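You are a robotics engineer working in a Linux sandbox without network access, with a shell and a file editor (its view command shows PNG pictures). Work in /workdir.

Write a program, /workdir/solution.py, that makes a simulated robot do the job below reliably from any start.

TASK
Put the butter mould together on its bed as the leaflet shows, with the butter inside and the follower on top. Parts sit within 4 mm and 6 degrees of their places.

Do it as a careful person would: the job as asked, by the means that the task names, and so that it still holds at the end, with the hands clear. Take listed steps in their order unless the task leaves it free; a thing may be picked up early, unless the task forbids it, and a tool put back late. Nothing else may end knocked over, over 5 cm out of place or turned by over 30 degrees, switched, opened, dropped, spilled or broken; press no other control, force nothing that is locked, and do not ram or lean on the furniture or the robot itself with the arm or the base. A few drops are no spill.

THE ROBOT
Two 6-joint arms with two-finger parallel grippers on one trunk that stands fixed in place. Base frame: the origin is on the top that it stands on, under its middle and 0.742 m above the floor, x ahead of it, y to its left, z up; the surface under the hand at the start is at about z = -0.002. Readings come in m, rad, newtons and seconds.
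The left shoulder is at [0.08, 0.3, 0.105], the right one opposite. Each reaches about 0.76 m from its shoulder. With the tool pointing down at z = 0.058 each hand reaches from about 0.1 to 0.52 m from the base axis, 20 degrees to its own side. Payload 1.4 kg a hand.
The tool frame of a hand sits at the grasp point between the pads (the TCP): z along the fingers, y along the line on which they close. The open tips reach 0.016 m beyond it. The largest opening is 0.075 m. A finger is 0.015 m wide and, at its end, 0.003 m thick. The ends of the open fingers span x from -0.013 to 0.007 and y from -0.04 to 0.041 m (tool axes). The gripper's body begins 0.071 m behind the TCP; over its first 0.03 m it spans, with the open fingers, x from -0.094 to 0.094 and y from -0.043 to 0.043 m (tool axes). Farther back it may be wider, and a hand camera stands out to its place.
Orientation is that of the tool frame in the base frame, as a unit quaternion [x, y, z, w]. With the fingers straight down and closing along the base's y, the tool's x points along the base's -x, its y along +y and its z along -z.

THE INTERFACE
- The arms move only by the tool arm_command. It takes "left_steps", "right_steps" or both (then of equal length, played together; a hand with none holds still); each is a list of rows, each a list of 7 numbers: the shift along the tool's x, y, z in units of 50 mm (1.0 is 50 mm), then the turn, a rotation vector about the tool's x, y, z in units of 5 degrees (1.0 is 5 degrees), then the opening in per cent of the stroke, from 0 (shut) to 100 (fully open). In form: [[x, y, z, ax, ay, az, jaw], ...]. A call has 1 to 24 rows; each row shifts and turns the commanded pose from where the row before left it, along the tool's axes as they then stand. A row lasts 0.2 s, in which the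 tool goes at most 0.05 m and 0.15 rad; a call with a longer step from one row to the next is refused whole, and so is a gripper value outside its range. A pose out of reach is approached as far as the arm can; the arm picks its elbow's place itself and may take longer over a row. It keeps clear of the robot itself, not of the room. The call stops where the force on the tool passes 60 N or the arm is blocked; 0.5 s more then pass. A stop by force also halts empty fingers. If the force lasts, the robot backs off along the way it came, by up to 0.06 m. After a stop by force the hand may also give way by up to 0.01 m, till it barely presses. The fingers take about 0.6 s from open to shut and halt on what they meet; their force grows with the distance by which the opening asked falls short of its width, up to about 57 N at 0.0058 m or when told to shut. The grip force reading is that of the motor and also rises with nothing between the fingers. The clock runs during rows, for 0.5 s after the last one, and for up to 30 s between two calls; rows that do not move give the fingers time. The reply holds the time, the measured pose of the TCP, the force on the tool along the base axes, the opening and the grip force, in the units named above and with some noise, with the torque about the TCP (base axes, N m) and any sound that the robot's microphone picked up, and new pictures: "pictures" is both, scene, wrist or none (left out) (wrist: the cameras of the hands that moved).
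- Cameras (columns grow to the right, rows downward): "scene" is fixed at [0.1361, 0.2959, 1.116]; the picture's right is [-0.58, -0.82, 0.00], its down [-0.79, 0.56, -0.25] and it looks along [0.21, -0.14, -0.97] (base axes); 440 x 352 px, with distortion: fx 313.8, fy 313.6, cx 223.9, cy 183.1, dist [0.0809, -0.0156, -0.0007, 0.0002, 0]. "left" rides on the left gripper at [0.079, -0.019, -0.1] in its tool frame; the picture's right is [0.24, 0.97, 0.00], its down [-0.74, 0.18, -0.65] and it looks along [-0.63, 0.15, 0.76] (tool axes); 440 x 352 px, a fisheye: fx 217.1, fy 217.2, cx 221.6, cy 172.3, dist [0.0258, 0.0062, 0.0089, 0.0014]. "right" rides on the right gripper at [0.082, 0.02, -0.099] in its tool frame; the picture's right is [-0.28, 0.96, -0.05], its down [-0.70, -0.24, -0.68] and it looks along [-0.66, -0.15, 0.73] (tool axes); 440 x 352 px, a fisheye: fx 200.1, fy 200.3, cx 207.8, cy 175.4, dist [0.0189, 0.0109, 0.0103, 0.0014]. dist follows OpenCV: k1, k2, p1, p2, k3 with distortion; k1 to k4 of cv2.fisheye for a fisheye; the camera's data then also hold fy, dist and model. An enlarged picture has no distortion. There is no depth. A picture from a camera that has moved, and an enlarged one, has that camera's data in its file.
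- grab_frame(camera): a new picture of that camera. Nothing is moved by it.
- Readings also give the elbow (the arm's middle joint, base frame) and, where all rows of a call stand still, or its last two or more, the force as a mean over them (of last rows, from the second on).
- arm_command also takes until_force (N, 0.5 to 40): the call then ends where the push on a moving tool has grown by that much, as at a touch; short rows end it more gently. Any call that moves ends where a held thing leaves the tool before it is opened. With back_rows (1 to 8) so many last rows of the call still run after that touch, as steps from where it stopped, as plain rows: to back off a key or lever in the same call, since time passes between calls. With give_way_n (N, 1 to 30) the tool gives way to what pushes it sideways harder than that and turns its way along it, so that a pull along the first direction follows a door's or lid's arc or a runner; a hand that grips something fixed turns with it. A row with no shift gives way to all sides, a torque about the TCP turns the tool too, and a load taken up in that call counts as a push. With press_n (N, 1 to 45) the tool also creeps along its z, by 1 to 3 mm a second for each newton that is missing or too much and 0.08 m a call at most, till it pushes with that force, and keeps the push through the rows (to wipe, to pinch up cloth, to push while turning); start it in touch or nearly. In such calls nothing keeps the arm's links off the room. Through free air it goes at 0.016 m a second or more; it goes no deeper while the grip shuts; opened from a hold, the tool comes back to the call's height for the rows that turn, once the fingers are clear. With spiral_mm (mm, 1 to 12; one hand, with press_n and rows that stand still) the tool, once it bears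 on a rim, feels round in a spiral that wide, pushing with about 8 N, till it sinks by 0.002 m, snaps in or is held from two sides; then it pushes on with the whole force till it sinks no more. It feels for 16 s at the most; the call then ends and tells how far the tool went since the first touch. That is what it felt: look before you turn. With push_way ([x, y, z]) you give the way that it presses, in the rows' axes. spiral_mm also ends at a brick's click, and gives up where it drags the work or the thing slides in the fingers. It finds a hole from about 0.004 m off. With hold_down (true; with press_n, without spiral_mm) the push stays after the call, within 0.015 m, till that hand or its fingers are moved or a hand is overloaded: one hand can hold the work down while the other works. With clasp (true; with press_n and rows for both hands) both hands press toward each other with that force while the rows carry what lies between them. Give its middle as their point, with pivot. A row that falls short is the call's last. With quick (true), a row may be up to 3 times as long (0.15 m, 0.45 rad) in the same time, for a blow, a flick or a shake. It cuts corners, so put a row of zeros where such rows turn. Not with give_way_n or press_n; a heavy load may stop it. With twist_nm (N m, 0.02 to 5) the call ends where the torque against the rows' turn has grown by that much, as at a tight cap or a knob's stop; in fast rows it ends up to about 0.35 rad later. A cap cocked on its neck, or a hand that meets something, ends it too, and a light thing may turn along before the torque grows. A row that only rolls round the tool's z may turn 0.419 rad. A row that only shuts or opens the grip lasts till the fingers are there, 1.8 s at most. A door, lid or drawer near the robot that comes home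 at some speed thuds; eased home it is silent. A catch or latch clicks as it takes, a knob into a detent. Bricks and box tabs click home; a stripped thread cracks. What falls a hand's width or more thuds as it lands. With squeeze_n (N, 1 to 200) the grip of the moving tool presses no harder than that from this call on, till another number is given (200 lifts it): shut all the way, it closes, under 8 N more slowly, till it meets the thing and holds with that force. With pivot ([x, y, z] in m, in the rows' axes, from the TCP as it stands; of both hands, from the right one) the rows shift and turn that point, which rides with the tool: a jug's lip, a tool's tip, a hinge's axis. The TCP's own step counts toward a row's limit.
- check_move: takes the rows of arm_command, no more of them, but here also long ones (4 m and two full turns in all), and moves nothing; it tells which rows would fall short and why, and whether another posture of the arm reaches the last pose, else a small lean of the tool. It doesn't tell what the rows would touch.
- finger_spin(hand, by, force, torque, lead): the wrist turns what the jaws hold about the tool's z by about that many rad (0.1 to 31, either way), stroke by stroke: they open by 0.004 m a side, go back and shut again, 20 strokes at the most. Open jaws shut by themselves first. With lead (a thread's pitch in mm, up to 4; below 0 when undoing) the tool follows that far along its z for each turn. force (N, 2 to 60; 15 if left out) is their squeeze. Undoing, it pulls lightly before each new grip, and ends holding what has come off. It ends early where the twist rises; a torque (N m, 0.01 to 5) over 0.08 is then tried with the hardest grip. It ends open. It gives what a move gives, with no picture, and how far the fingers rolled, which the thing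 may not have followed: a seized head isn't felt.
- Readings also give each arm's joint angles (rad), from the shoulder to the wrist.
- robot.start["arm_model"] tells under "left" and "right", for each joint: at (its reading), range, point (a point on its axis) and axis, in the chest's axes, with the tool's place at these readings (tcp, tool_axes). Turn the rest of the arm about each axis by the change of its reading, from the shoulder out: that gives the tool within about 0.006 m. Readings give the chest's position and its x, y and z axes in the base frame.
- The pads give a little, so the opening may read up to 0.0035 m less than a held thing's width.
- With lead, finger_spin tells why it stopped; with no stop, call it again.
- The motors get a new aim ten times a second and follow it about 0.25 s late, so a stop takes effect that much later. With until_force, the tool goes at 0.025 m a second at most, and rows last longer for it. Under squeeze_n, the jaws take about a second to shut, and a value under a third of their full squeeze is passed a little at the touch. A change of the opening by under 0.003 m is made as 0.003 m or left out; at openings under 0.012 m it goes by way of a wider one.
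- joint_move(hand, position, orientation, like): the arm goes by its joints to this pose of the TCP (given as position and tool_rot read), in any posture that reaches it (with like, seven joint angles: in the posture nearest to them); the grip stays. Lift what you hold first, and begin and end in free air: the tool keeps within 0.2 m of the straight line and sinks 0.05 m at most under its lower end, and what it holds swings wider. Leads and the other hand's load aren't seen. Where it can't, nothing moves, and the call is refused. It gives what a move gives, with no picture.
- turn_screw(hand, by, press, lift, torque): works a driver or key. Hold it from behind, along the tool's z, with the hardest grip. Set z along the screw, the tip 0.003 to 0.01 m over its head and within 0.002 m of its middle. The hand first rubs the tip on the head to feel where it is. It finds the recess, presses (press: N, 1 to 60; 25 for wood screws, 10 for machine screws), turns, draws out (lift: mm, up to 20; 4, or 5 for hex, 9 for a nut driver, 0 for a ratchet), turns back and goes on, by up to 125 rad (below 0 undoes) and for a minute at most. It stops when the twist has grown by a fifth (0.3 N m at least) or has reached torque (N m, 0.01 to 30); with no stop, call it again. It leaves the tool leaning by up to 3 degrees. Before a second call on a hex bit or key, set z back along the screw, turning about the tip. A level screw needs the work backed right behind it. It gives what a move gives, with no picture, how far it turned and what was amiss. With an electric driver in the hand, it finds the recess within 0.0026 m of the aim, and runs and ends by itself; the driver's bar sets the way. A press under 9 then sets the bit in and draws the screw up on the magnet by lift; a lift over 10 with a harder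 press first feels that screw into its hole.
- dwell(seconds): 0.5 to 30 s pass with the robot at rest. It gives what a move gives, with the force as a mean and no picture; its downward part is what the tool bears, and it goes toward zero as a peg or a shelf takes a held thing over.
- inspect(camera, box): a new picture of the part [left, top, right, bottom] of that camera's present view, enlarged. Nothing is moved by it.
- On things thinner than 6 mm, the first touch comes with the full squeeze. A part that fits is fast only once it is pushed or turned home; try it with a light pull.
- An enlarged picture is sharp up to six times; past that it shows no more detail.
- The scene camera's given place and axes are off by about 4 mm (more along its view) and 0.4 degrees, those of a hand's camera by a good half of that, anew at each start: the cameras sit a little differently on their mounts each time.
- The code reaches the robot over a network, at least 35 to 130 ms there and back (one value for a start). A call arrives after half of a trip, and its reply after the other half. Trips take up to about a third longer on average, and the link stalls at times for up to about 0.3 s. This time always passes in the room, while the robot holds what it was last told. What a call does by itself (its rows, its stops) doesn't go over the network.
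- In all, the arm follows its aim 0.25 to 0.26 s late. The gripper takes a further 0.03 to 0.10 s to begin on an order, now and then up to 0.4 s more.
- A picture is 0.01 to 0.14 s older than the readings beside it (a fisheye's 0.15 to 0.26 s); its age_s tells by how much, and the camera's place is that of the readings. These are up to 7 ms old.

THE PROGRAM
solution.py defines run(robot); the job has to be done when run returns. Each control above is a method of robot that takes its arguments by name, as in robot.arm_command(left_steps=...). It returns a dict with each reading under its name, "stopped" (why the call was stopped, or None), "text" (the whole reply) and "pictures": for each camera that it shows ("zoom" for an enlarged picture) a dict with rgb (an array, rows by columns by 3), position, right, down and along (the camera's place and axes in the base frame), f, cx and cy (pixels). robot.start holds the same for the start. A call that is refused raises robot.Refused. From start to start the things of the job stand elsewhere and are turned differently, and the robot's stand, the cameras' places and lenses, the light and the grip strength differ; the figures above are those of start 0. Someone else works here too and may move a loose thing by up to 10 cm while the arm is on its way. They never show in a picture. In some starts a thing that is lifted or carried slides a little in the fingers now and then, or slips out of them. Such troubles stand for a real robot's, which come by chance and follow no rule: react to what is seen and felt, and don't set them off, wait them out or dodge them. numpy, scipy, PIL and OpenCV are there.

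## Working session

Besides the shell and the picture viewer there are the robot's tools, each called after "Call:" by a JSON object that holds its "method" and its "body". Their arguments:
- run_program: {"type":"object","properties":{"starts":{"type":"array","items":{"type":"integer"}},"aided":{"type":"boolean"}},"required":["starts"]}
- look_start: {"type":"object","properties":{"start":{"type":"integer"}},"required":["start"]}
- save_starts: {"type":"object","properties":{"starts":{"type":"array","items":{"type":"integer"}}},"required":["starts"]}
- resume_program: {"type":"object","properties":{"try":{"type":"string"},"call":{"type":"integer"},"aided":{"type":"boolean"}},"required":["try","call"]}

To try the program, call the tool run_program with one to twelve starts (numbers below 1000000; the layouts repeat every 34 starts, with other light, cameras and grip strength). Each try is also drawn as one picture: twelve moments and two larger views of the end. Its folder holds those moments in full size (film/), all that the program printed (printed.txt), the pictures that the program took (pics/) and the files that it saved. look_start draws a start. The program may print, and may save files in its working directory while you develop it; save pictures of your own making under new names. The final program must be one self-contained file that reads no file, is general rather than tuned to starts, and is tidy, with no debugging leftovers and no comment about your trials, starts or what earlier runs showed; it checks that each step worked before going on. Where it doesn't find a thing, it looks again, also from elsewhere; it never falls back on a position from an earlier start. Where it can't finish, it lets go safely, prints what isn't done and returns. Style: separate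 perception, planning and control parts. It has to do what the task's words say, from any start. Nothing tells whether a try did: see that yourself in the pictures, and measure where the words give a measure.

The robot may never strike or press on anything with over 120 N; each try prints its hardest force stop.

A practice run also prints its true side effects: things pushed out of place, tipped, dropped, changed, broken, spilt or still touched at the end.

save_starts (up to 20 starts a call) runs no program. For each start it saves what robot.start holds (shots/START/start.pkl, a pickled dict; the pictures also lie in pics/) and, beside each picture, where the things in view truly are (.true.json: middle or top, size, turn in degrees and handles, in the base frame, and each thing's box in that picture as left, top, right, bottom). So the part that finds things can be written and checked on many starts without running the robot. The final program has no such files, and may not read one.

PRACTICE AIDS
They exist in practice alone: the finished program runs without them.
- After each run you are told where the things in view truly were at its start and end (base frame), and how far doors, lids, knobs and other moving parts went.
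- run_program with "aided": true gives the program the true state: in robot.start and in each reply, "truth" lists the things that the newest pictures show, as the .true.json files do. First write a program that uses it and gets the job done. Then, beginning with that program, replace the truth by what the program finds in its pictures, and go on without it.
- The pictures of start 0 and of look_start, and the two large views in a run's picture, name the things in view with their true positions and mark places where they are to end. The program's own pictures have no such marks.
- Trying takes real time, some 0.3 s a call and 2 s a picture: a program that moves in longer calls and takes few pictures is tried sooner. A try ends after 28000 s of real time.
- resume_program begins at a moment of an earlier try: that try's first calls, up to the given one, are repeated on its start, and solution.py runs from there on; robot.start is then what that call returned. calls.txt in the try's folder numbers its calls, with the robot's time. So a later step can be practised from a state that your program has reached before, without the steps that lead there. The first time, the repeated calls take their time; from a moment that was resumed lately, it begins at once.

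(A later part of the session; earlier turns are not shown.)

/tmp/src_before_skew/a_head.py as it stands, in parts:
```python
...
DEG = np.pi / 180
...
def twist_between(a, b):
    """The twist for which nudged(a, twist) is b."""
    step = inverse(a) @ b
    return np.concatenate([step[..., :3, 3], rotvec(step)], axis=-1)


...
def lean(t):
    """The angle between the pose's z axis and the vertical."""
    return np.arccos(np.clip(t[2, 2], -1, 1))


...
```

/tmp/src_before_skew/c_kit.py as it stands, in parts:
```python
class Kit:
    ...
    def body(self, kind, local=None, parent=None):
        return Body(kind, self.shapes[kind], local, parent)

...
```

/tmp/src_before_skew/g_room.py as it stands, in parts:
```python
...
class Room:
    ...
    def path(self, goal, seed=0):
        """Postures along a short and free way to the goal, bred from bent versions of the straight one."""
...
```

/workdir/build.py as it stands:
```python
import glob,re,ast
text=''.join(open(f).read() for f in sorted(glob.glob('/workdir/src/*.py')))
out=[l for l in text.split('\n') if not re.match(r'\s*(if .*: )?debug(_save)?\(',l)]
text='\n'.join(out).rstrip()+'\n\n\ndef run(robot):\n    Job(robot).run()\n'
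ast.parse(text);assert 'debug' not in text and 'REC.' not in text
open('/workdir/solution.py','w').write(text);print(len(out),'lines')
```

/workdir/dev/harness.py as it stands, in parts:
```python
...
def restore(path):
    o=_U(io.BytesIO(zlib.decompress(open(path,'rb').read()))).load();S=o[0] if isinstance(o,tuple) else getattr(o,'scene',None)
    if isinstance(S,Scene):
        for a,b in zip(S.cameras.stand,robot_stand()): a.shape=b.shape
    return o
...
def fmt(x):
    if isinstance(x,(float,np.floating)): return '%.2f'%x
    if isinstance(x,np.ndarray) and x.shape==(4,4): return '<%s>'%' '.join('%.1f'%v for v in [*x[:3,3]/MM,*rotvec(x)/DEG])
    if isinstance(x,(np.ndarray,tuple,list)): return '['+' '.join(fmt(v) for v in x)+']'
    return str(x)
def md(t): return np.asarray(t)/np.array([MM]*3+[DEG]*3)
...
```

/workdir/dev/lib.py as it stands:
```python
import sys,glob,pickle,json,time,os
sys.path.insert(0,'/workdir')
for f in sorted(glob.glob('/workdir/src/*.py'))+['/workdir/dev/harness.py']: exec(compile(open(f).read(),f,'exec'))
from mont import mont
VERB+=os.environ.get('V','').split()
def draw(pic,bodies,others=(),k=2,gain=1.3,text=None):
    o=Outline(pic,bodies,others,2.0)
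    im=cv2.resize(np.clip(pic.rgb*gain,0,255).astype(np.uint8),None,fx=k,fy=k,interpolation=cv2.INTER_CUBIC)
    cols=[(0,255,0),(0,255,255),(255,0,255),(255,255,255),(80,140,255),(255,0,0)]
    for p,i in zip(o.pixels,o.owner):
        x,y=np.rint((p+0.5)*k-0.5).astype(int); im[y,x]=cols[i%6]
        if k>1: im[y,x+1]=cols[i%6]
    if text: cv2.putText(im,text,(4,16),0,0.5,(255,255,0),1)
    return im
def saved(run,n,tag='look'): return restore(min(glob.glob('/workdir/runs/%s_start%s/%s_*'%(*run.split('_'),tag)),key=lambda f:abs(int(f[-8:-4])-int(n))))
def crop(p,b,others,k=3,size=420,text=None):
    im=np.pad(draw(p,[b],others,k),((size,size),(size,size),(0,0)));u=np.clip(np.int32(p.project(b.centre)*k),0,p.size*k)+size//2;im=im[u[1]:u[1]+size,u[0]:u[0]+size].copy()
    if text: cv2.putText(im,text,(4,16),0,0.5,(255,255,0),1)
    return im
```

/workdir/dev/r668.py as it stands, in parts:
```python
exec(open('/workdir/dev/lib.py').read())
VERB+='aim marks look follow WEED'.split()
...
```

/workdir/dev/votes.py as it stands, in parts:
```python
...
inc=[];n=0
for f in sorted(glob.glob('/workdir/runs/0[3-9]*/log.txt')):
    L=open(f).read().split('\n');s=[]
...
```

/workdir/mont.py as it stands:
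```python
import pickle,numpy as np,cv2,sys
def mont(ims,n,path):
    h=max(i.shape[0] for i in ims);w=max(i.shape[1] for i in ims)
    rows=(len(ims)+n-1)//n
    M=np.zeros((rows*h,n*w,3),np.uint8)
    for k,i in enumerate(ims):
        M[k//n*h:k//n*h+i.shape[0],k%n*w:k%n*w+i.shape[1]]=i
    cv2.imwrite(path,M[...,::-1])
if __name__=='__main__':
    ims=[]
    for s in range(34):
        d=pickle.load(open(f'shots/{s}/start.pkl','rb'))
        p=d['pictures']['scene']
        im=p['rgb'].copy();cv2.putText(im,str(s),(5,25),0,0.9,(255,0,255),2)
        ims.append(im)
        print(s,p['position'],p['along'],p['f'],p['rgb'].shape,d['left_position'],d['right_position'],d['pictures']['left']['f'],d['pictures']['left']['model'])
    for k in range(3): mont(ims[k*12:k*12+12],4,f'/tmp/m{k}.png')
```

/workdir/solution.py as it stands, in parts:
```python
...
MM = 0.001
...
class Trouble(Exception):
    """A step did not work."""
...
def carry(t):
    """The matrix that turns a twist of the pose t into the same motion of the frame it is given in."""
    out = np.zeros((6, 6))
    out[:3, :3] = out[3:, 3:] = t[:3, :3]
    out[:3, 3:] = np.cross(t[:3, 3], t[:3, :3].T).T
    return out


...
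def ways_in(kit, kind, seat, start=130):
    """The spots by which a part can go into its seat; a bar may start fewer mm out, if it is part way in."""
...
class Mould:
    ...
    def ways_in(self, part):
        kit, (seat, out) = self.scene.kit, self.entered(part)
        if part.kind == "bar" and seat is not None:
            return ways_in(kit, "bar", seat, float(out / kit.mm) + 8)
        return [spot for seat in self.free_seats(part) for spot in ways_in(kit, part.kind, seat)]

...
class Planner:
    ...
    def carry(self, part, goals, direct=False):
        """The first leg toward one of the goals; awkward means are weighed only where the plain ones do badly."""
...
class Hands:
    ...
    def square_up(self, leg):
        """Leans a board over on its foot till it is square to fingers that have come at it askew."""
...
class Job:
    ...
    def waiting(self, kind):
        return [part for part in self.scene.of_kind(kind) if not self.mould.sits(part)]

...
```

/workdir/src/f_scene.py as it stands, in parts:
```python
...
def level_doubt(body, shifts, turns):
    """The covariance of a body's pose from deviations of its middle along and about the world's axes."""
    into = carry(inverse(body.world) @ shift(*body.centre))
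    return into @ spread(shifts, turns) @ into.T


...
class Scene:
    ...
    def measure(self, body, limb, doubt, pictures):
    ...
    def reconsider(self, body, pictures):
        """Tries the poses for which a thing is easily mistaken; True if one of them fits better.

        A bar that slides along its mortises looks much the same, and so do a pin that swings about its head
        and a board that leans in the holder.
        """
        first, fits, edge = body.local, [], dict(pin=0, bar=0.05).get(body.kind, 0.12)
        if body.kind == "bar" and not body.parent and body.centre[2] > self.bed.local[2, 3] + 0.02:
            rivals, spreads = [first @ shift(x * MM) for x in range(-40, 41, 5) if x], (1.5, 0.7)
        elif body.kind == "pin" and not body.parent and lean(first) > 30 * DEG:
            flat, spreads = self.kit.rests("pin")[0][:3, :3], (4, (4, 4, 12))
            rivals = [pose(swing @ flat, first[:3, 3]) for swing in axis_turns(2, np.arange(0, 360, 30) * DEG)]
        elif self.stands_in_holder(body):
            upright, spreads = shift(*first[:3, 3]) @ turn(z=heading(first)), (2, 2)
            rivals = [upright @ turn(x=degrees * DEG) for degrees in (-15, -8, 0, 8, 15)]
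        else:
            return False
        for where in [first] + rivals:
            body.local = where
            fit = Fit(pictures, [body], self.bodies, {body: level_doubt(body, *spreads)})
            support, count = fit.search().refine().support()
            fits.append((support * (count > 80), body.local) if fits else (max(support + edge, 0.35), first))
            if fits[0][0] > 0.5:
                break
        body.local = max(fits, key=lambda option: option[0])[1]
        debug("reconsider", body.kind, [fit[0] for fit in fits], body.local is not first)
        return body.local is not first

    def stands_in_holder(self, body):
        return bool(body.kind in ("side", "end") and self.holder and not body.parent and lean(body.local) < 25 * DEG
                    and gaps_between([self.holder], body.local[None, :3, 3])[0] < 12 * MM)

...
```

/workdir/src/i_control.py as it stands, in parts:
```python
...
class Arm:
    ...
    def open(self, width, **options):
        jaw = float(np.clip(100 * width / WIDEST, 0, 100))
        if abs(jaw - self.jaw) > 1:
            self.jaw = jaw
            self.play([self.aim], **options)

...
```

View /workdir/runs/091_start713/film.png

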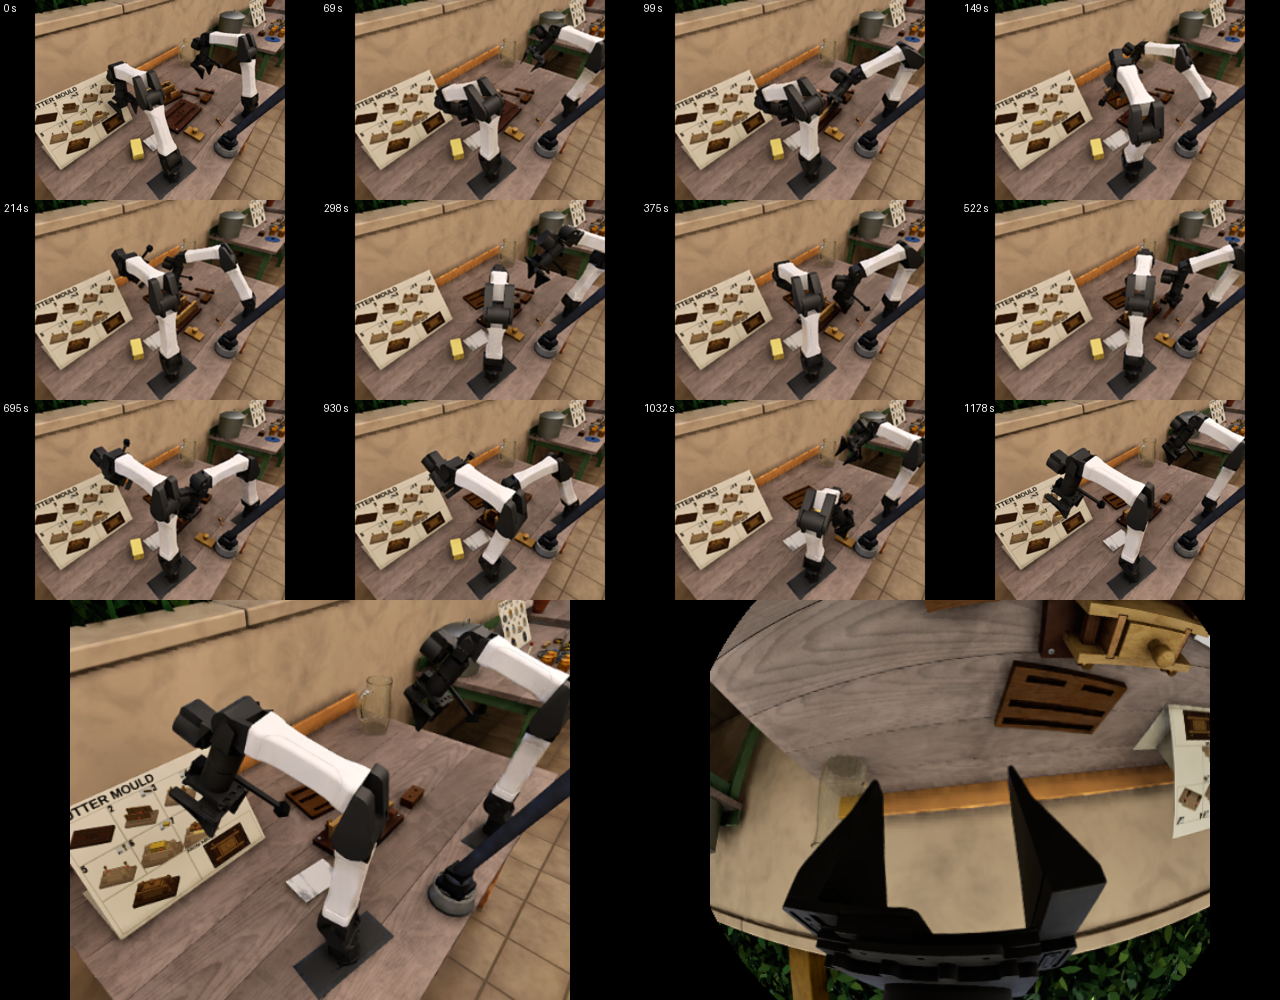

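```bash
cd /workdir && python - <<'E'
f='src/f_scene.py';s=open(f).read()
s=s.replace('''first, fits, edge = body.local, [], dict(pin=0, bar=0.05).get(body.kind, 0.12)''','''first, fits, edge = body.local, [], 0.05 * (body.kind != "pin")''')
open(f,'w').write(s)
E
cat > /tmp/reg.py <<'E'
exec(open('/workdir/dev/lib.py').read())
t0=time.time();n=low=won=0
for d in sorted(glob.glob('/workdir/runs/0[6-9]*_start*'),reverse=True)[int(sys.argv[1])::2]:
    if not os.path.exists(d+'/log.txt'): continue
    calls=sorted({int(l.split()[0]) for l in open(d+'/log.txt') if (' look side  ' in l or ' look end  ' in l) and float(l.split()[5])<0.52})
    for c in calls:
        f=d+'/look_%04d.pkl'%c
        if not os.path.exists(f) or time.time()-t0>170 or c>520: continue
        try:
            S,b,limb,doubt,pics=restore(f)
            if not S.stands_in_holder(b): continue
            ok=S.measure(b,limb,doubt,pics);a=b.local;n+=1
            if S.reconsider(b,pics):
                ok2=S.measure(b,limb,level_doubt(b,2,2),pics);won+=1
                print(d[-12:],c,b.kind,ok,ok2,fmt(md(twist_between(a,b.local))),'lean %.1f -> %.1f'%(lean(a)/DEG,lean(b.local)/DEG),flush=True)
        except Exception as e: print(d[-12:],c,repr(e)[:80]);break
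print('tested',n,'won',won,'last',d)
E
(python /tmp/reg.py 0 & python /tmp/reg.py 1; wait)
```

```text
092_start715 154 side False True [-0.04 1.40 2.32 15.18 -0.02 -0.08] lean 0.2 -> 15.4
067_start511 154 side False True [0.05 0.54 2.22 15.09 0.13 -0.25] lean 0.4 -> 15.5
066_start479 241 end False True [-0.27 3.61 1.56 16.02 0.19 0.53] lean 0.6 -> 16.6
tested 26 won 3 last /workdir/runs/060_start366
tested 42 won 0 last /workdir/runs/060_start362
```

```bash
cd /workdir && grep -E "^(15[4-9]|16[0-9]) .* (look side|LEG)" runs/067_start511/log.txt | cut -c1-190 | head -4; grep -E "^(24[1-9]|25[0-9]) .* (look end|LEG)" runs/066_start479/log.txt | cut -c1-190 | head -4
cat > /tmp/sq.py <<'E'
exec(open('/workdir/dev/lib.py').read())
job=saved('092_715',114,'ck');p=job.waiting('side')[0];leg=job.planner.carry(p,job.mould.ways_in(p));arm=job.hands.arms[leg.limb]
def g(*a): raise Trouble('held up')
arm.open=lambda *a:None;arm.glide=g;arm.miss=lambda:np.array([-11.2,2.33,-7.59,0,0,0])*MM
try: job.hands.square_up(leg)
except Trouble as t: print(t,fmt(p.local),lean(p.local)/DEG)
E
python /tmp/sq.py; python build.py && python dev/flake.py; diff final_091.py.txt solution.py; cp solution.py final_093.py.txt
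ls runs | cut -d_ -f1 | uniq -c | awk '$1>=9{print $2,$1}' | while read r n; do echo -n "$r n=$n "; stat -c %Y runs/${r}_*/solution.py runs/${r}_*/film.png 2>/dev/null | sort -n | sed -n '1p;$p' | tr '\n' ' ' | awk '{print ($2-$1)/60}'; done; grep -h TIME runs/06[678]_*/log.txt | awk '{printf "%s ",$2}'
```

```text
154 462 look side  4 0.23 1218 0.53 0.89 all 0.38 body [-0.30 -2.55 -0.62 -2.35 0.27 -0.17] hand [2.45 -3.03 1.42 -0.32 -0.09 0.18]
158 466 look side  4 0.55 1170 0.89 0.91 all 0.59 body [-0.10 1.11 1.60 15.08 0.25 -0.14] hand [-4.58 0.57 3.03 -0.08 -0.34 0.02]
158 470 LEG side left 6.16 <3.7 -2.7 74.5 -167.5 -2.6 29.5> <632.4 119.1 2.4 10.6 -14.6 -108.6> <140.0 -70.0 -5.8 0.0 0.0 105.0>
164 486 look side  3 0.74 538 0.85 0.97 all 0.68 body [-0.01 -0.63 0.41 -0.10 0.02 0.07] hand [1.13 -3.56 0.66 -0.07 -0.15 -0.14]
241 588 look end  4 0.15 473 0.76 0.89 all 0.53 body [-1.44 -0.44 1.00 0.76 -0.15 0.38] hand [-1.88 0.03 -0.14 -0.23 -0.21 0.09]
245 593 look end  4 0.48 352 0.58 0.95 all 0.56 body [-0.41 4.43 2.14 16.12 0.33 0.58] hand [0.12 -0.11 -0.50 -0.05 -0.26 -0.08]
245 597 LEG side left 18.18 <28.5 10.7 34.6 -10.7 122.0 -122.0> <468.0 98.5 23.6 65.5 -75.1 -74.9> <349.0 -91.6 164.1 63.4 -14.1 10.4>
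held up <621.9 119.3 0.7 10.0 -14.2 -108.4> 14.855164586078859
3347 lines
unused attrs set()
unused defs {'pin', 'follower'}
unused globals set()
1853c1853,1854
<         A bar that slides along its mortises looks much the same, and so does a pin that swings about its head.
---
>         A bar that slides along its mortises looks much the same, and so do a pin that swings about its head
>         and a board that leans in the holder.
1855c1856
<         first, fits = body.local, []
---
>         first, fits, edge = body.local, [], 0.05 * (body.kind != "pin")
1860a1862,1864
>         elif self.stands_in_holder(body):
>             upright, spreads = shift(*first[:3, 3]) @ turn(z=heading(first)), (2, 2)
>             rivals = [upright @ turn(x=degrees * DEG) for degrees in (-15, -8, 0, 8, 15)]
1867,1868c1871
<             fits.append((support * (count > 80), body.local) if fits
<                         else (max(support + 0.05 * (body.kind == "bar"), 0.35), first))
---
>             fits.append((support * (count > 80), body.local) if fits else (max(support + edge, 0.35), first))
1873a1877,1880
>     def stands_in_holder(self, body):
>         return bool(body.kind in ("side", "end") and self.holder and not body.parent and lean(body.local) < 25 * DEG
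>                     and gaps_between([self.holder], body.local[None, :3, 3])[0] < 12 * MM)
> 
3027,3028c3034,3039
<         across = shift(*(apply(leaning, tips) - apply(part.local, tips)))
<         arm.glide(across @ part.local @ leg.grip @ shift(z=0.006), 2 * MM)
---
>         across = apply(leaning, tips) - apply(part.local, tips)
>         try:
>             arm.glide(shift(*across) @ part.local @ leg.grip @ shift(z=0.006), 2 * MM)
>         except Trouble:     # its slot has stopped it part way
>             part.local = blend(leaning, part.local, np.clip(arm.miss()[:3] @ across / (across @ across), 0.3, 1))
>             raise
010 n=12 2.99844e+07
018 n=9 2.99846e+07
026 n=11 2.99849e+07
028 n=9 2.99851e+07
030 n=9 2.99851e+07
046 n=9 2.99853e+07
052 n=9 2.99855e+07
065 n=9 2.99858e+07
066 n=9 2.99858e+07
067 n=9 2.99859e+07
068 n=9 2.9986e+07
069 n=10 2.99861e+07
073 n=10 2.99861e+07
074 n=10 2.99862e+07
083 n=10 2.99869e+07
088 n=10 2.99871e+07
091 n=10 2.99872e+07
2136 2370 2501 2813 1920 1880 2489 2172 2334 2137 1834 1641 1845 2033 1807 1635 1904 1744 1952 1997 1956 1700 1745 2201 1681 1796 1597 
```

Call:
{"method": "run_program", "body": {"starts": [749,722,723,724,725,726,727,728,729,730]}}

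```text
start 749: the program ran to its end; ended at 1254 s after 1108 calls; force stops 0; side effects: none; picture: runs/093_start749/film.png
truly, at the start (base frame, m): long mould side middle [0.572, 0.14, 0.036], turned -109.0 degrees; short mould end middle [0.529, 0.216, 0.032], turned 71.0 degrees; tie bar middle [0.146, 0.189, 0.009], turned 151.0 degrees; brass pin middle [0.514, 0.318, 0.004], turned -128.0 degrees; long mould side middle [0.622, 0.122, 0.036], turned -109.0 degrees; short mould end middle [0.491, 0.106, 0.032], turned 71.0 degrees; tie bar middle [0.396, -0.023, 0.009], turned 98.0 degrees; brass pin middle [0.304, -0.189, 0.004], turned 59.0 degrees; butter pat middle [0.481, 0.501, 0.029], turned -140.0 degrees; knobbed follower middle [0.294, 0.483, 0.024], turned 180.0 degrees; buttermilk jug middle [0.593, -0.369, 0.101], turned 83.0 degrees; marble slab middle [0.443, 0.465, 0.001], turned -118.0 degrees; board holder middle [0.566, 0.142, 0.006], turned -109.0 degrees; pin holder middle [0.216, 0.037, 0.013], turned -49.0 degrees; butter mould leaflet middle [0.709, 0.499, 0.127], turned -108.0 degrees
truly, at the end (base frame, m): long mould side middle [0.284, 0.216, 0.046], turned -99.0 degrees; short mould end middle [0.314, 0.149, 0.05], turned -9.0 degrees; tie bar middle [0.309, 0.125, 0.055], turned -99.0 degrees; brass pin middle [0.367, 0.116, 0.041], turned 61.0 degrees; long mould side middle [0.362, 0.203, 0.046], turned 81.0 degrees; short mould end middle [0.333, 0.27, 0.05], turned 171.0 degrees; tie bar middle [0.334, 0.296, 0.055], turned -100.0 degrees; brass pin middle [0.393, 0.284, 0.041], turned 79.0 degrees; knobbed follower middle [0.324, 0.21, 0.096], turned 80.0 degrees; marble slab middle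 [0.443, 0.465, 0.001], turned -118.0 degrees; buttermilk jug middle [0.593, -0.369, 0.101], turned 83.0 degrees; pin holder middle [0.216, 0.037, 0.013], turned -49.0 degrees; butter mould leaflet middle [0.709, 0.499, 0.127], turned -108.0 degrees
The mould is put together.

start 722: the program ran to its end; ended at 993 s after 863 calls; force stops 0; side effects: none; picture: runs/093_start722/film.png
truly, at the start (base frame, m): long mould side middle [0.451, -0.008, 0.03], turned -116.0 degrees; short mould end middle [0.421, 0.063, 0.026], turned 64.0 degrees; tie bar middle [0.108, -0.121, 0.005], turned 154.0 degrees; brass pin middle [0.39, 0.071, 0.0], turned 139.0 degrees; long mould side middle [0.493, -0.029, 0.03], turned -116.0 degrees; short mould end middle [0.376, -0.029, 0.026], turned -113.0 degrees; tie bar middle [0.331, -0.176, 0.005], turned 41.0 degrees; brass pin middle [0.183, -0.006, 0.001], turned 60.0 degrees; butter pat middle [0.475, 0.321, 0.024], turned -93.0 degrees; knobbed follower middle [0.245, 0.387, 0.019], turned 132.0 degrees; marble slab middle [0.472, 0.293, -0.002], turned -128.0 degrees; buttermilk jug middle [0.292, -0.525, 0.099], turned 74.0 degrees; board holder middle [0.446, -0.006, 0.002], turned -116.0 degrees; butter mould leaflet middle [0.755, 0.341, 0.127], turned -126.0 degrees; pin holder middle [0.107, 0.064, 0.009], turned -149.0 degrees
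truly, at the end (base frame, m): long mould side middle [0.244, 0.18, 0.038], turned -127.0 degrees; short mould end middle [0.239, 0.115, 0.042], turned 143.0 degrees; tie bar middle [0.318, 0.221, 0.046], turned -127.0 degrees; brass pin middle [0.36, 0.19, 0.033], turned -71.0 degrees; long mould side middle [0.299, 0.139, 0.038], turned 53.0 degrees; short mould end middle [0.305, 0.203, 0.042], turned -37.0 degrees; tie bar middle [0.226, 0.098, 0.046], turned -126.0 degrees; brass pin middle [0.268, 0.068, 0.033], turned -51.0 degrees; knobbed follower middle [0.273, 0.16, 0.082], turned 53.0 degrees; buttermilk jug middle [0.292, -0.525, 0.099], turned 74.0 degrees; marble slab middle [0.472, 0.293, -0.002], turned -128.0 degrees; board holder middle [0.446, -0.006, 0.002], turned -116.0 degrees
The mould is put together.

start 723: the program ran to its end; ended at 1149 s after 981 calls; force stops 0; side effects: none; picture: runs/093_start723/film.png
truly, at the start (base frame, m): long mould side middle [0.441, -0.018, 0.031], turned -137.0 degrees; short mould end middle [0.439, 0.061, 0.027], turned 43.0 degrees; tie bar middle [0.021, -0.113, 0.006], turned 137.0 degrees; brass pin middle [0.153, 0.219, 0.001], turned -171.0 degrees; long mould side middle [0.473, -0.053, 0.031], turned -137.0 degrees; short mould end middle [0.362, -0.01, 0.027], turned 43.0 degrees; tie bar middle [0.193, -0.208, 0.006], turned 133.0 degrees; brass pin middle [0.21, 0.174, 0.001], turned -71.0 degrees; butter pat middle [0.569, 0.188, 0.024], turned -112.0 degrees; knobbed follower middle [0.239, 0.296, 0.02], turned -24.0 degrees; marble slab middle [0.566, 0.227, -0.002], turned 175.0 degrees; buttermilk jug middle [0.216, -0.462, 0.1], turned 67.0 degrees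; board holder middle [0.437, -0.013, 0.003], turned -137.0 degrees; pin holder middle [0.134, 0.079, 0.038], turned -168.0 degrees
truly, at the end (base frame, m): long mould side middle [0.293, 0.164, 0.039], turned -137.0 degrees; short mould end middle [0.358, 0.176, 0.043], turned -47.0 degrees; tie bar middle [0.259, 0.086, 0.048], turned -137.0 degrees; brass pin middle [0.411, 0.154, 0.035], turned 89.0 degrees; long mould side middle [0.341, 0.113, 0.039], turned 43.0 degrees; short mould end middle [0.276, 0.101, 0.043], turned -47.0 degrees; tie bar middle [0.375, 0.192, 0.048], turned -137.0 degrees; brass pin middle [0.295, 0.047, 0.035], turned -159.0 degrees; knobbed follower middle [0.316, 0.14, 0.085], turned -137.0 degrees; buttermilk jug middle [0.216, -0.462, 0.1], turned 67.0 degrees; board holder middle [0.437, -0.014, 0.003], turned -138.0 degrees; pin holder middle [0.134, 0.079, 0.038], turned -168.0 degrees; marble slab middle [0.566, 0.227, -0.002], turned 175.0 degrees
The mould is put together.

start 724: the simulator could not run this start; take another

start 725: the program ran to its end; ended at 892 s after 852 calls; force stops 0; side effects: bm butter broken; picture: runs/093_start725/film.png
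truly, at the start (base frame, m): long mould side middle [0.521, 0.177, 0.032], turned -128.0 degrees; short mould end middle [0.505, 0.259, 0.028], turned 52.0 degrees; tie bar middle [0.352, -0.094, 0.006], turned -118.0 degrees; long mould side middle [0.56, 0.147, 0.032], turned -128.0 degrees; short mould end middle [0.438, 0.171, 0.028], turned 52.0 degrees; tie bar middle [0.387, 0.029, 0.006], turned 32.0 degrees; brass pin middle [0.282, 0.107, 0.001], turned 67.0 degrees; butter pat middle [0.322, 0.521, 0.017], turned 50.0 degrees; knobbed follower middle [0.586, 0.494, 0.025], turned -177.0 degrees; buttermilk jug middle [0.408, -0.434, 0.099], turned 22.0 degrees; board holder middle [0.516, 0.181, 0.003], turned -128.0 degrees; marble slab middle [0.496, 0.438, -0.002], turned -90.0 degrees; pin holder middle [0.182, 0.119, 0.016], turned -88.0 degrees; butter mould leaflet middle [0.822, 0.452, 0.136], turned -117.0 degrees
truly, at the end (base frame, m): 
The mould is put together.

start 726: the program ran to its end; ended at 1086 s after 987 calls; force stops 0; side effects: none; picture: runs/093_start726/film.png
truly, at the start (base frame, m): long mould side middle [0.469, -0.097, 0.03], turned -150.0 degrees; short mould end middle [0.485, -0.019, 0.026], turned 30.0 degrees; tie bar middle [0.205, -0.055, 0.006], turned -128.0 degrees; brass pin middle [0.057, -0.122, 0.001], turned -128.0 degrees; long mould side middle [0.493, -0.138, 0.03], turned -150.0 degrees; short mould end middle [0.394, -0.072, 0.026], turned 30.0 degrees; tie bar middle [0.318, -0.207, 0.006], turned -139.0 degrees; brass pin middle [0.284, -0.034, 0.001], turned -110.0 degrees; butter pat middle [0.266, 0.264, 0.016], turned 35.0 degrees; knobbed follower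 middle [0.59, 0.257, 0.024], turned -160.0 degrees; board holder middle [0.466, -0.092, 0.003], turned -150.0 degrees; buttermilk jug middle [0.18, -0.482, 0.099], turned 81.0 degrees; marble slab middle [0.649, 0.183, -0.002], turned -123.0 degrees; pin holder middle [0.129, 0.033, 0.009], turned -140.0 degrees
truly, at the end (base frame, m): long mould side middle [0.319, 0.157, 0.039], turned -140.0 degrees; short mould end middle [0.383, 0.165, 0.043], turned -51.0 degrees; tie bar middle [0.28, 0.081, 0.047], turned -140.0 degrees; brass pin middle [0.434, 0.14, 0.034], turned 36.0 degrees; long mould side middle [0.363, 0.102, 0.039], turned 40.0 degrees; short mould end middle [0.298, 0.094, 0.043], turned 129.0 degrees; tie bar middle [0.399, 0.181, 0.047], turned -140.0 degrees; brass pin middle [0.314, 0.04, 0.034], turned -122.0 degrees; knobbed follower middle [0.341, 0.13, 0.084], turned -140.0 degrees; board holder middle [0.466, -0.092, 0.003], turned -150.0 degrees; buttermilk jug middle [0.18, -0.482, 0.099], turned 81.0 degrees; pin holder middle [0.129, 0.033, 0.009], turned -140.0 degrees
The mould is put together.

start 727: the program ran to its end; ended at 1068 s after 958 calls; force stops 0; side effects: none; picture: runs/093_start727/film.png
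truly, at the start (base frame, m): long mould side middle [0.523, 0.079, 0.038], turned -131.0 degrees; short mould end middle [0.513, 0.164, 0.034], turned 48.0 degrees; tie bar middle [0.355, -0.011, 0.012], turned -120.0 degrees; brass pin middle [0.193, 0.206, 0.006], turned 23.0 degrees; long mould side middle [0.562, 0.045, 0.038], turned -132.0 degrees; short mould end middle [0.438, 0.079, 0.034], turned 48.0 degrees; tie bar middle [0.241, -0.149, 0.012], turned -127.0 degrees; brass pin middle [0.104, 0.199, 0.006], turned 161.0 degrees; butter pat middle [0.563, 0.351, 0.031], turned -107.0 degrees; knobbed follower middle [0.278, 0.404, 0.027], turned 156.0 degrees; buttermilk jug middle [0.392, -0.43, 0.104], turned 42.0 degrees; marble slab middle [0.56, 0.337, 0.003], turned -112.0 degrees; board holder middle [0.519, 0.083, 0.009], turned -132.0 degrees; pin holder middle [0.153, 0.093, 0.016], turned -105.0 degrees; butter mould leaflet middle [0.827, 0.383, 0.13], turned -128.0 degrees
truly, at the end (base frame, m): long mould side middle [0.334, 0.237, 0.048], turned -126.0 degrees; short mould end middle [0.401, 0.263, 0.052], turned -36.0 degrees; tie bar middle [0.413, 0.284, 0.057], turned -126.0 degrees; brass pin middle [0.362, 0.112, 0.043], turned -145.0 degrees; long mould side middle [0.397, 0.192, 0.048], turned 54.0 degrees; short mould end middle [0.331, 0.166, 0.052], turned -36.0 degrees; tie bar middle [0.316, 0.146, 0.057], turned -126.0 degrees; brass pin middle [0.46, 0.25, 0.043], turned 43.0 degrees; knobbed follower middle [0.365, 0.215, 0.097], turned 54.0 degrees; buttermilk jug middle [0.392, -0.43, 0.104], turned 42.0 degrees; marble slab middle [0.56, 0.337, 0.003], turned -112.0 degrees
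The mould is put together.

start 728: the program ran to its end; ended at 1384 s after 1242 calls; force stops 0; side effects: none; picture: runs/093_start728/film.png
truly, at the start (base frame, m): long mould side middle [0.473, 0.101, 0.036], turned -140.0 degrees; short mould end middle [0.476, 0.19, 0.032], turned -138.0 degrees; tie bar middle [0.504, -0.045, 0.008], turned -61.0 degrees; brass pin middle [0.158, 0.035, 0.003], turned -36.0 degrees; long mould side middle [0.507, 0.06, 0.036], turned -140.0 degrees; short mould end middle [0.385, 0.115, 0.032], turned 40.0 degrees; tie bar middle [0.291, -0.05, 0.008], turned -23.0 degrees; brass pin middle [0.183, 0.21, 0.003], turned 156.0 degrees; butter pat middle [0.279, 0.383, 0.02], turned 41.0 degrees; knobbed follower middle [0.328, 0.525, 0.024], turned -9.0 degrees; board holder middle [0.469, 0.106, 0.005], turned -140.0 degrees; marble slab middle [0.612, 0.378, -0.001], turned -132.0 degrees; buttermilk jug middle [0.18, -0.42, 0.1], turned 29.0 degrees; butter mould leaflet middle [0.791, 0.272, 0.118], turned -143.0 degrees
truly, at the end (base frame, m): long mould side middle [0.328, 0.274, 0.045], turned -138.0 degrees; short mould end middle [0.309, 0.203, 0.05], turned 132.0 degrees; tie bar middle [0.419, 0.304, 0.055], turned -139.0 degrees; brass pin middle [0.328, 0.143, 0.04], turned -114.0 degrees; long mould side middle [0.381, 0.215, 0.045], turned 42.0 degrees; short mould end middle [0.401, 0.286, 0.05], turned -48.0 degrees; tie bar middle [0.29, 0.187, 0.055], turned -138.0 degrees; brass pin middle [0.458, 0.26, 0.04], turned 46.0 degrees; knobbed follower middle [0.353, 0.244, 0.096], turned -138.0 degrees; buttermilk jug middle [0.18, -0.42, 0.1], turned 29.0 degrees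; pin holder middle [0.177, 0.15, 0.012], turned -141.0 degrees; marble slab middle [0.612, 0.378, -0.001], turned -132.0 degrees
The mould is put together.

start 729: the program ran to its end; ended at 1032 s after 957 calls; force stops 0; side effects: none; picture: runs/093_start729/film.png
truly, at the start (base frame, m): long mould side middle [0.323, -0.19, 0.03], turned 166.0 degrees; short mould end middle [0.386, -0.147, 0.026], turned -14.0 degrees; tie bar middle [0.269, 0.26, 0.006], turned -43.0 degrees; brass pin middle [0.206, -0.003, 0.001], turned -173.0 degrees; long mould side middle [0.311, -0.235, 0.03], turned 166.0 degrees; short mould end middle [0.287, -0.121, 0.026], turned -14.0 degrees; tie bar middle [0.144, -0.12, 0.006], turned -118.0 degrees; brass pin middle [0.329, 0.148, 0.001], turned 74.0 degrees; butter pat middle [0.405, 0.251, 0.016], turned -48.0 degrees; knobbed follower middle [0.541, 0.227, 0.019], turned -80.0 degrees; board holder middle [0.324, -0.184, 0.003], turned 166.0 degrees; butter mould leaflet middle [0.735, -0.262, 0.123], turned -172.0 degrees; marble slab middle [0.601, -0.04, -0.002], turned -129.0 degrees; pin holder middle [0.1, 0.12, 0.01], turned -167.0 degrees
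truly, at the end (base frame, m): long mould side middle [0.344, 0.096, 0.038], turned 178.0 degrees; short mould end middle [0.288, 0.064, 0.042], turned 88.0 degrees; tie bar middle [0.266, 0.065, 0.047], turned 178.0 degrees; brass pin middle [0.415, 0.007, 0.034], turned 97.0 degrees; long mould side middle [0.341, 0.028, 0.038], turned -2.0 degrees; short mould end middle [0.396, 0.059, 0.042], turned -93.0 degrees; tie bar middle [0.418, 0.059, 0.047], turned 177.0 degrees; brass pin middle [0.263, 0.013, 0.034], turned -171.0 degrees; butter pat middle [0.34, 0.062, 0.036], turned -2.0 degrees; knobbed follower middle [0.343, 0.062, 0.082], turned 177.0 degrees; board holder middle [0.324, -0.185, 0.003], turned 166.0 degrees; marble slab middle [0.601, -0.04, -0.002], turned -129.0 degrees; butter mould leaflet middle [0.735, -0.262, 0.123], turned -172.0 degrees
The mould is put together.

start 730: the program ran to its end; ended at 996 s after 967 calls; force stops 0; side effects: none; picture: runs/093_start730/film.png
truly, at the start (base frame, m): long mould side middle [0.488, -0.096, 0.034], turned -97.0 degrees; short mould end middle [0.434, -0.035, 0.03], turned 83.0 degrees; tie bar middle [0.362, -0.258, 0.009], turned -92.0 degrees; brass pin middle [0.263, 0.096, 0.004], turned -128.0 degrees; long mould side middle [0.536, -0.101, 0.034], turned -97.0 degrees; short mould end middle [0.421, -0.142, 0.03], turned 83.0 degrees; tie bar middle [0.412, -0.411, 0.009], turned 155.0 degrees; brass pin middle [0.295, -0.344, 0.004], turned -161.0 degrees; butter pat middle [0.469, 0.166, 0.027], turned 116.0 degrees; knobbed follower middle [0.143, 0.144, 0.023], turned -153.0 degrees; pin holder middle [0.23, -0.245, 0.012], turned -122.0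 degrees; marble slab middle [0.442, 0.118, 0.001], turned -122.0 degrees; board holder middle [0.482, -0.095, 0.006], turned -97.0 degrees; butter mould leaflet middle [0.664, 0.254, 0.123], turned -97.0 degrees; buttermilk jug middle [0.604, -0.639, 0.102], turned 103.0 degrees
truly, at the end (base frame, m): long mould side middle [0.265, -0.067, 0.043], turned -99.0 degrees; short mould end middle [0.292, -0.129, 0.047], turned -9.0 degrees; tie bar middle [0.313, 0.007, 0.052], turned -99.0 degrees; brass pin middle [0.366, -0.002, 0.038], turned -26.0 degrees; long mould side middle [0.336, -0.078, 0.043], turned 81.0 degrees; short mould end middle [0.309, -0.016, 0.047], turned -9.0 degrees; tie bar middle [0.288, -0.151, 0.052], turned -99.0 degrees; brass pin middle [0.343, -0.159, 0.038], turned 138.0 degrees; butter pat middle [0.3, -0.072, 0.041], turned 80.0 degrees; knobbed follower middle [0.301, -0.072, 0.089], turned 81.0 degrees; pin holder middle [0.23, -0.245, 0.012], turned -122.0 degrees; board holder middle [0.482, -0.095, 0.006], turned -96.0 degrees; butter mould leaflet middle [0.664, 0.254, 0.123], turned -97.0 degrees; marble slab middle [0.442, 0.118, 0.001], turned -122.0 degrees
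The mould is put together.
```

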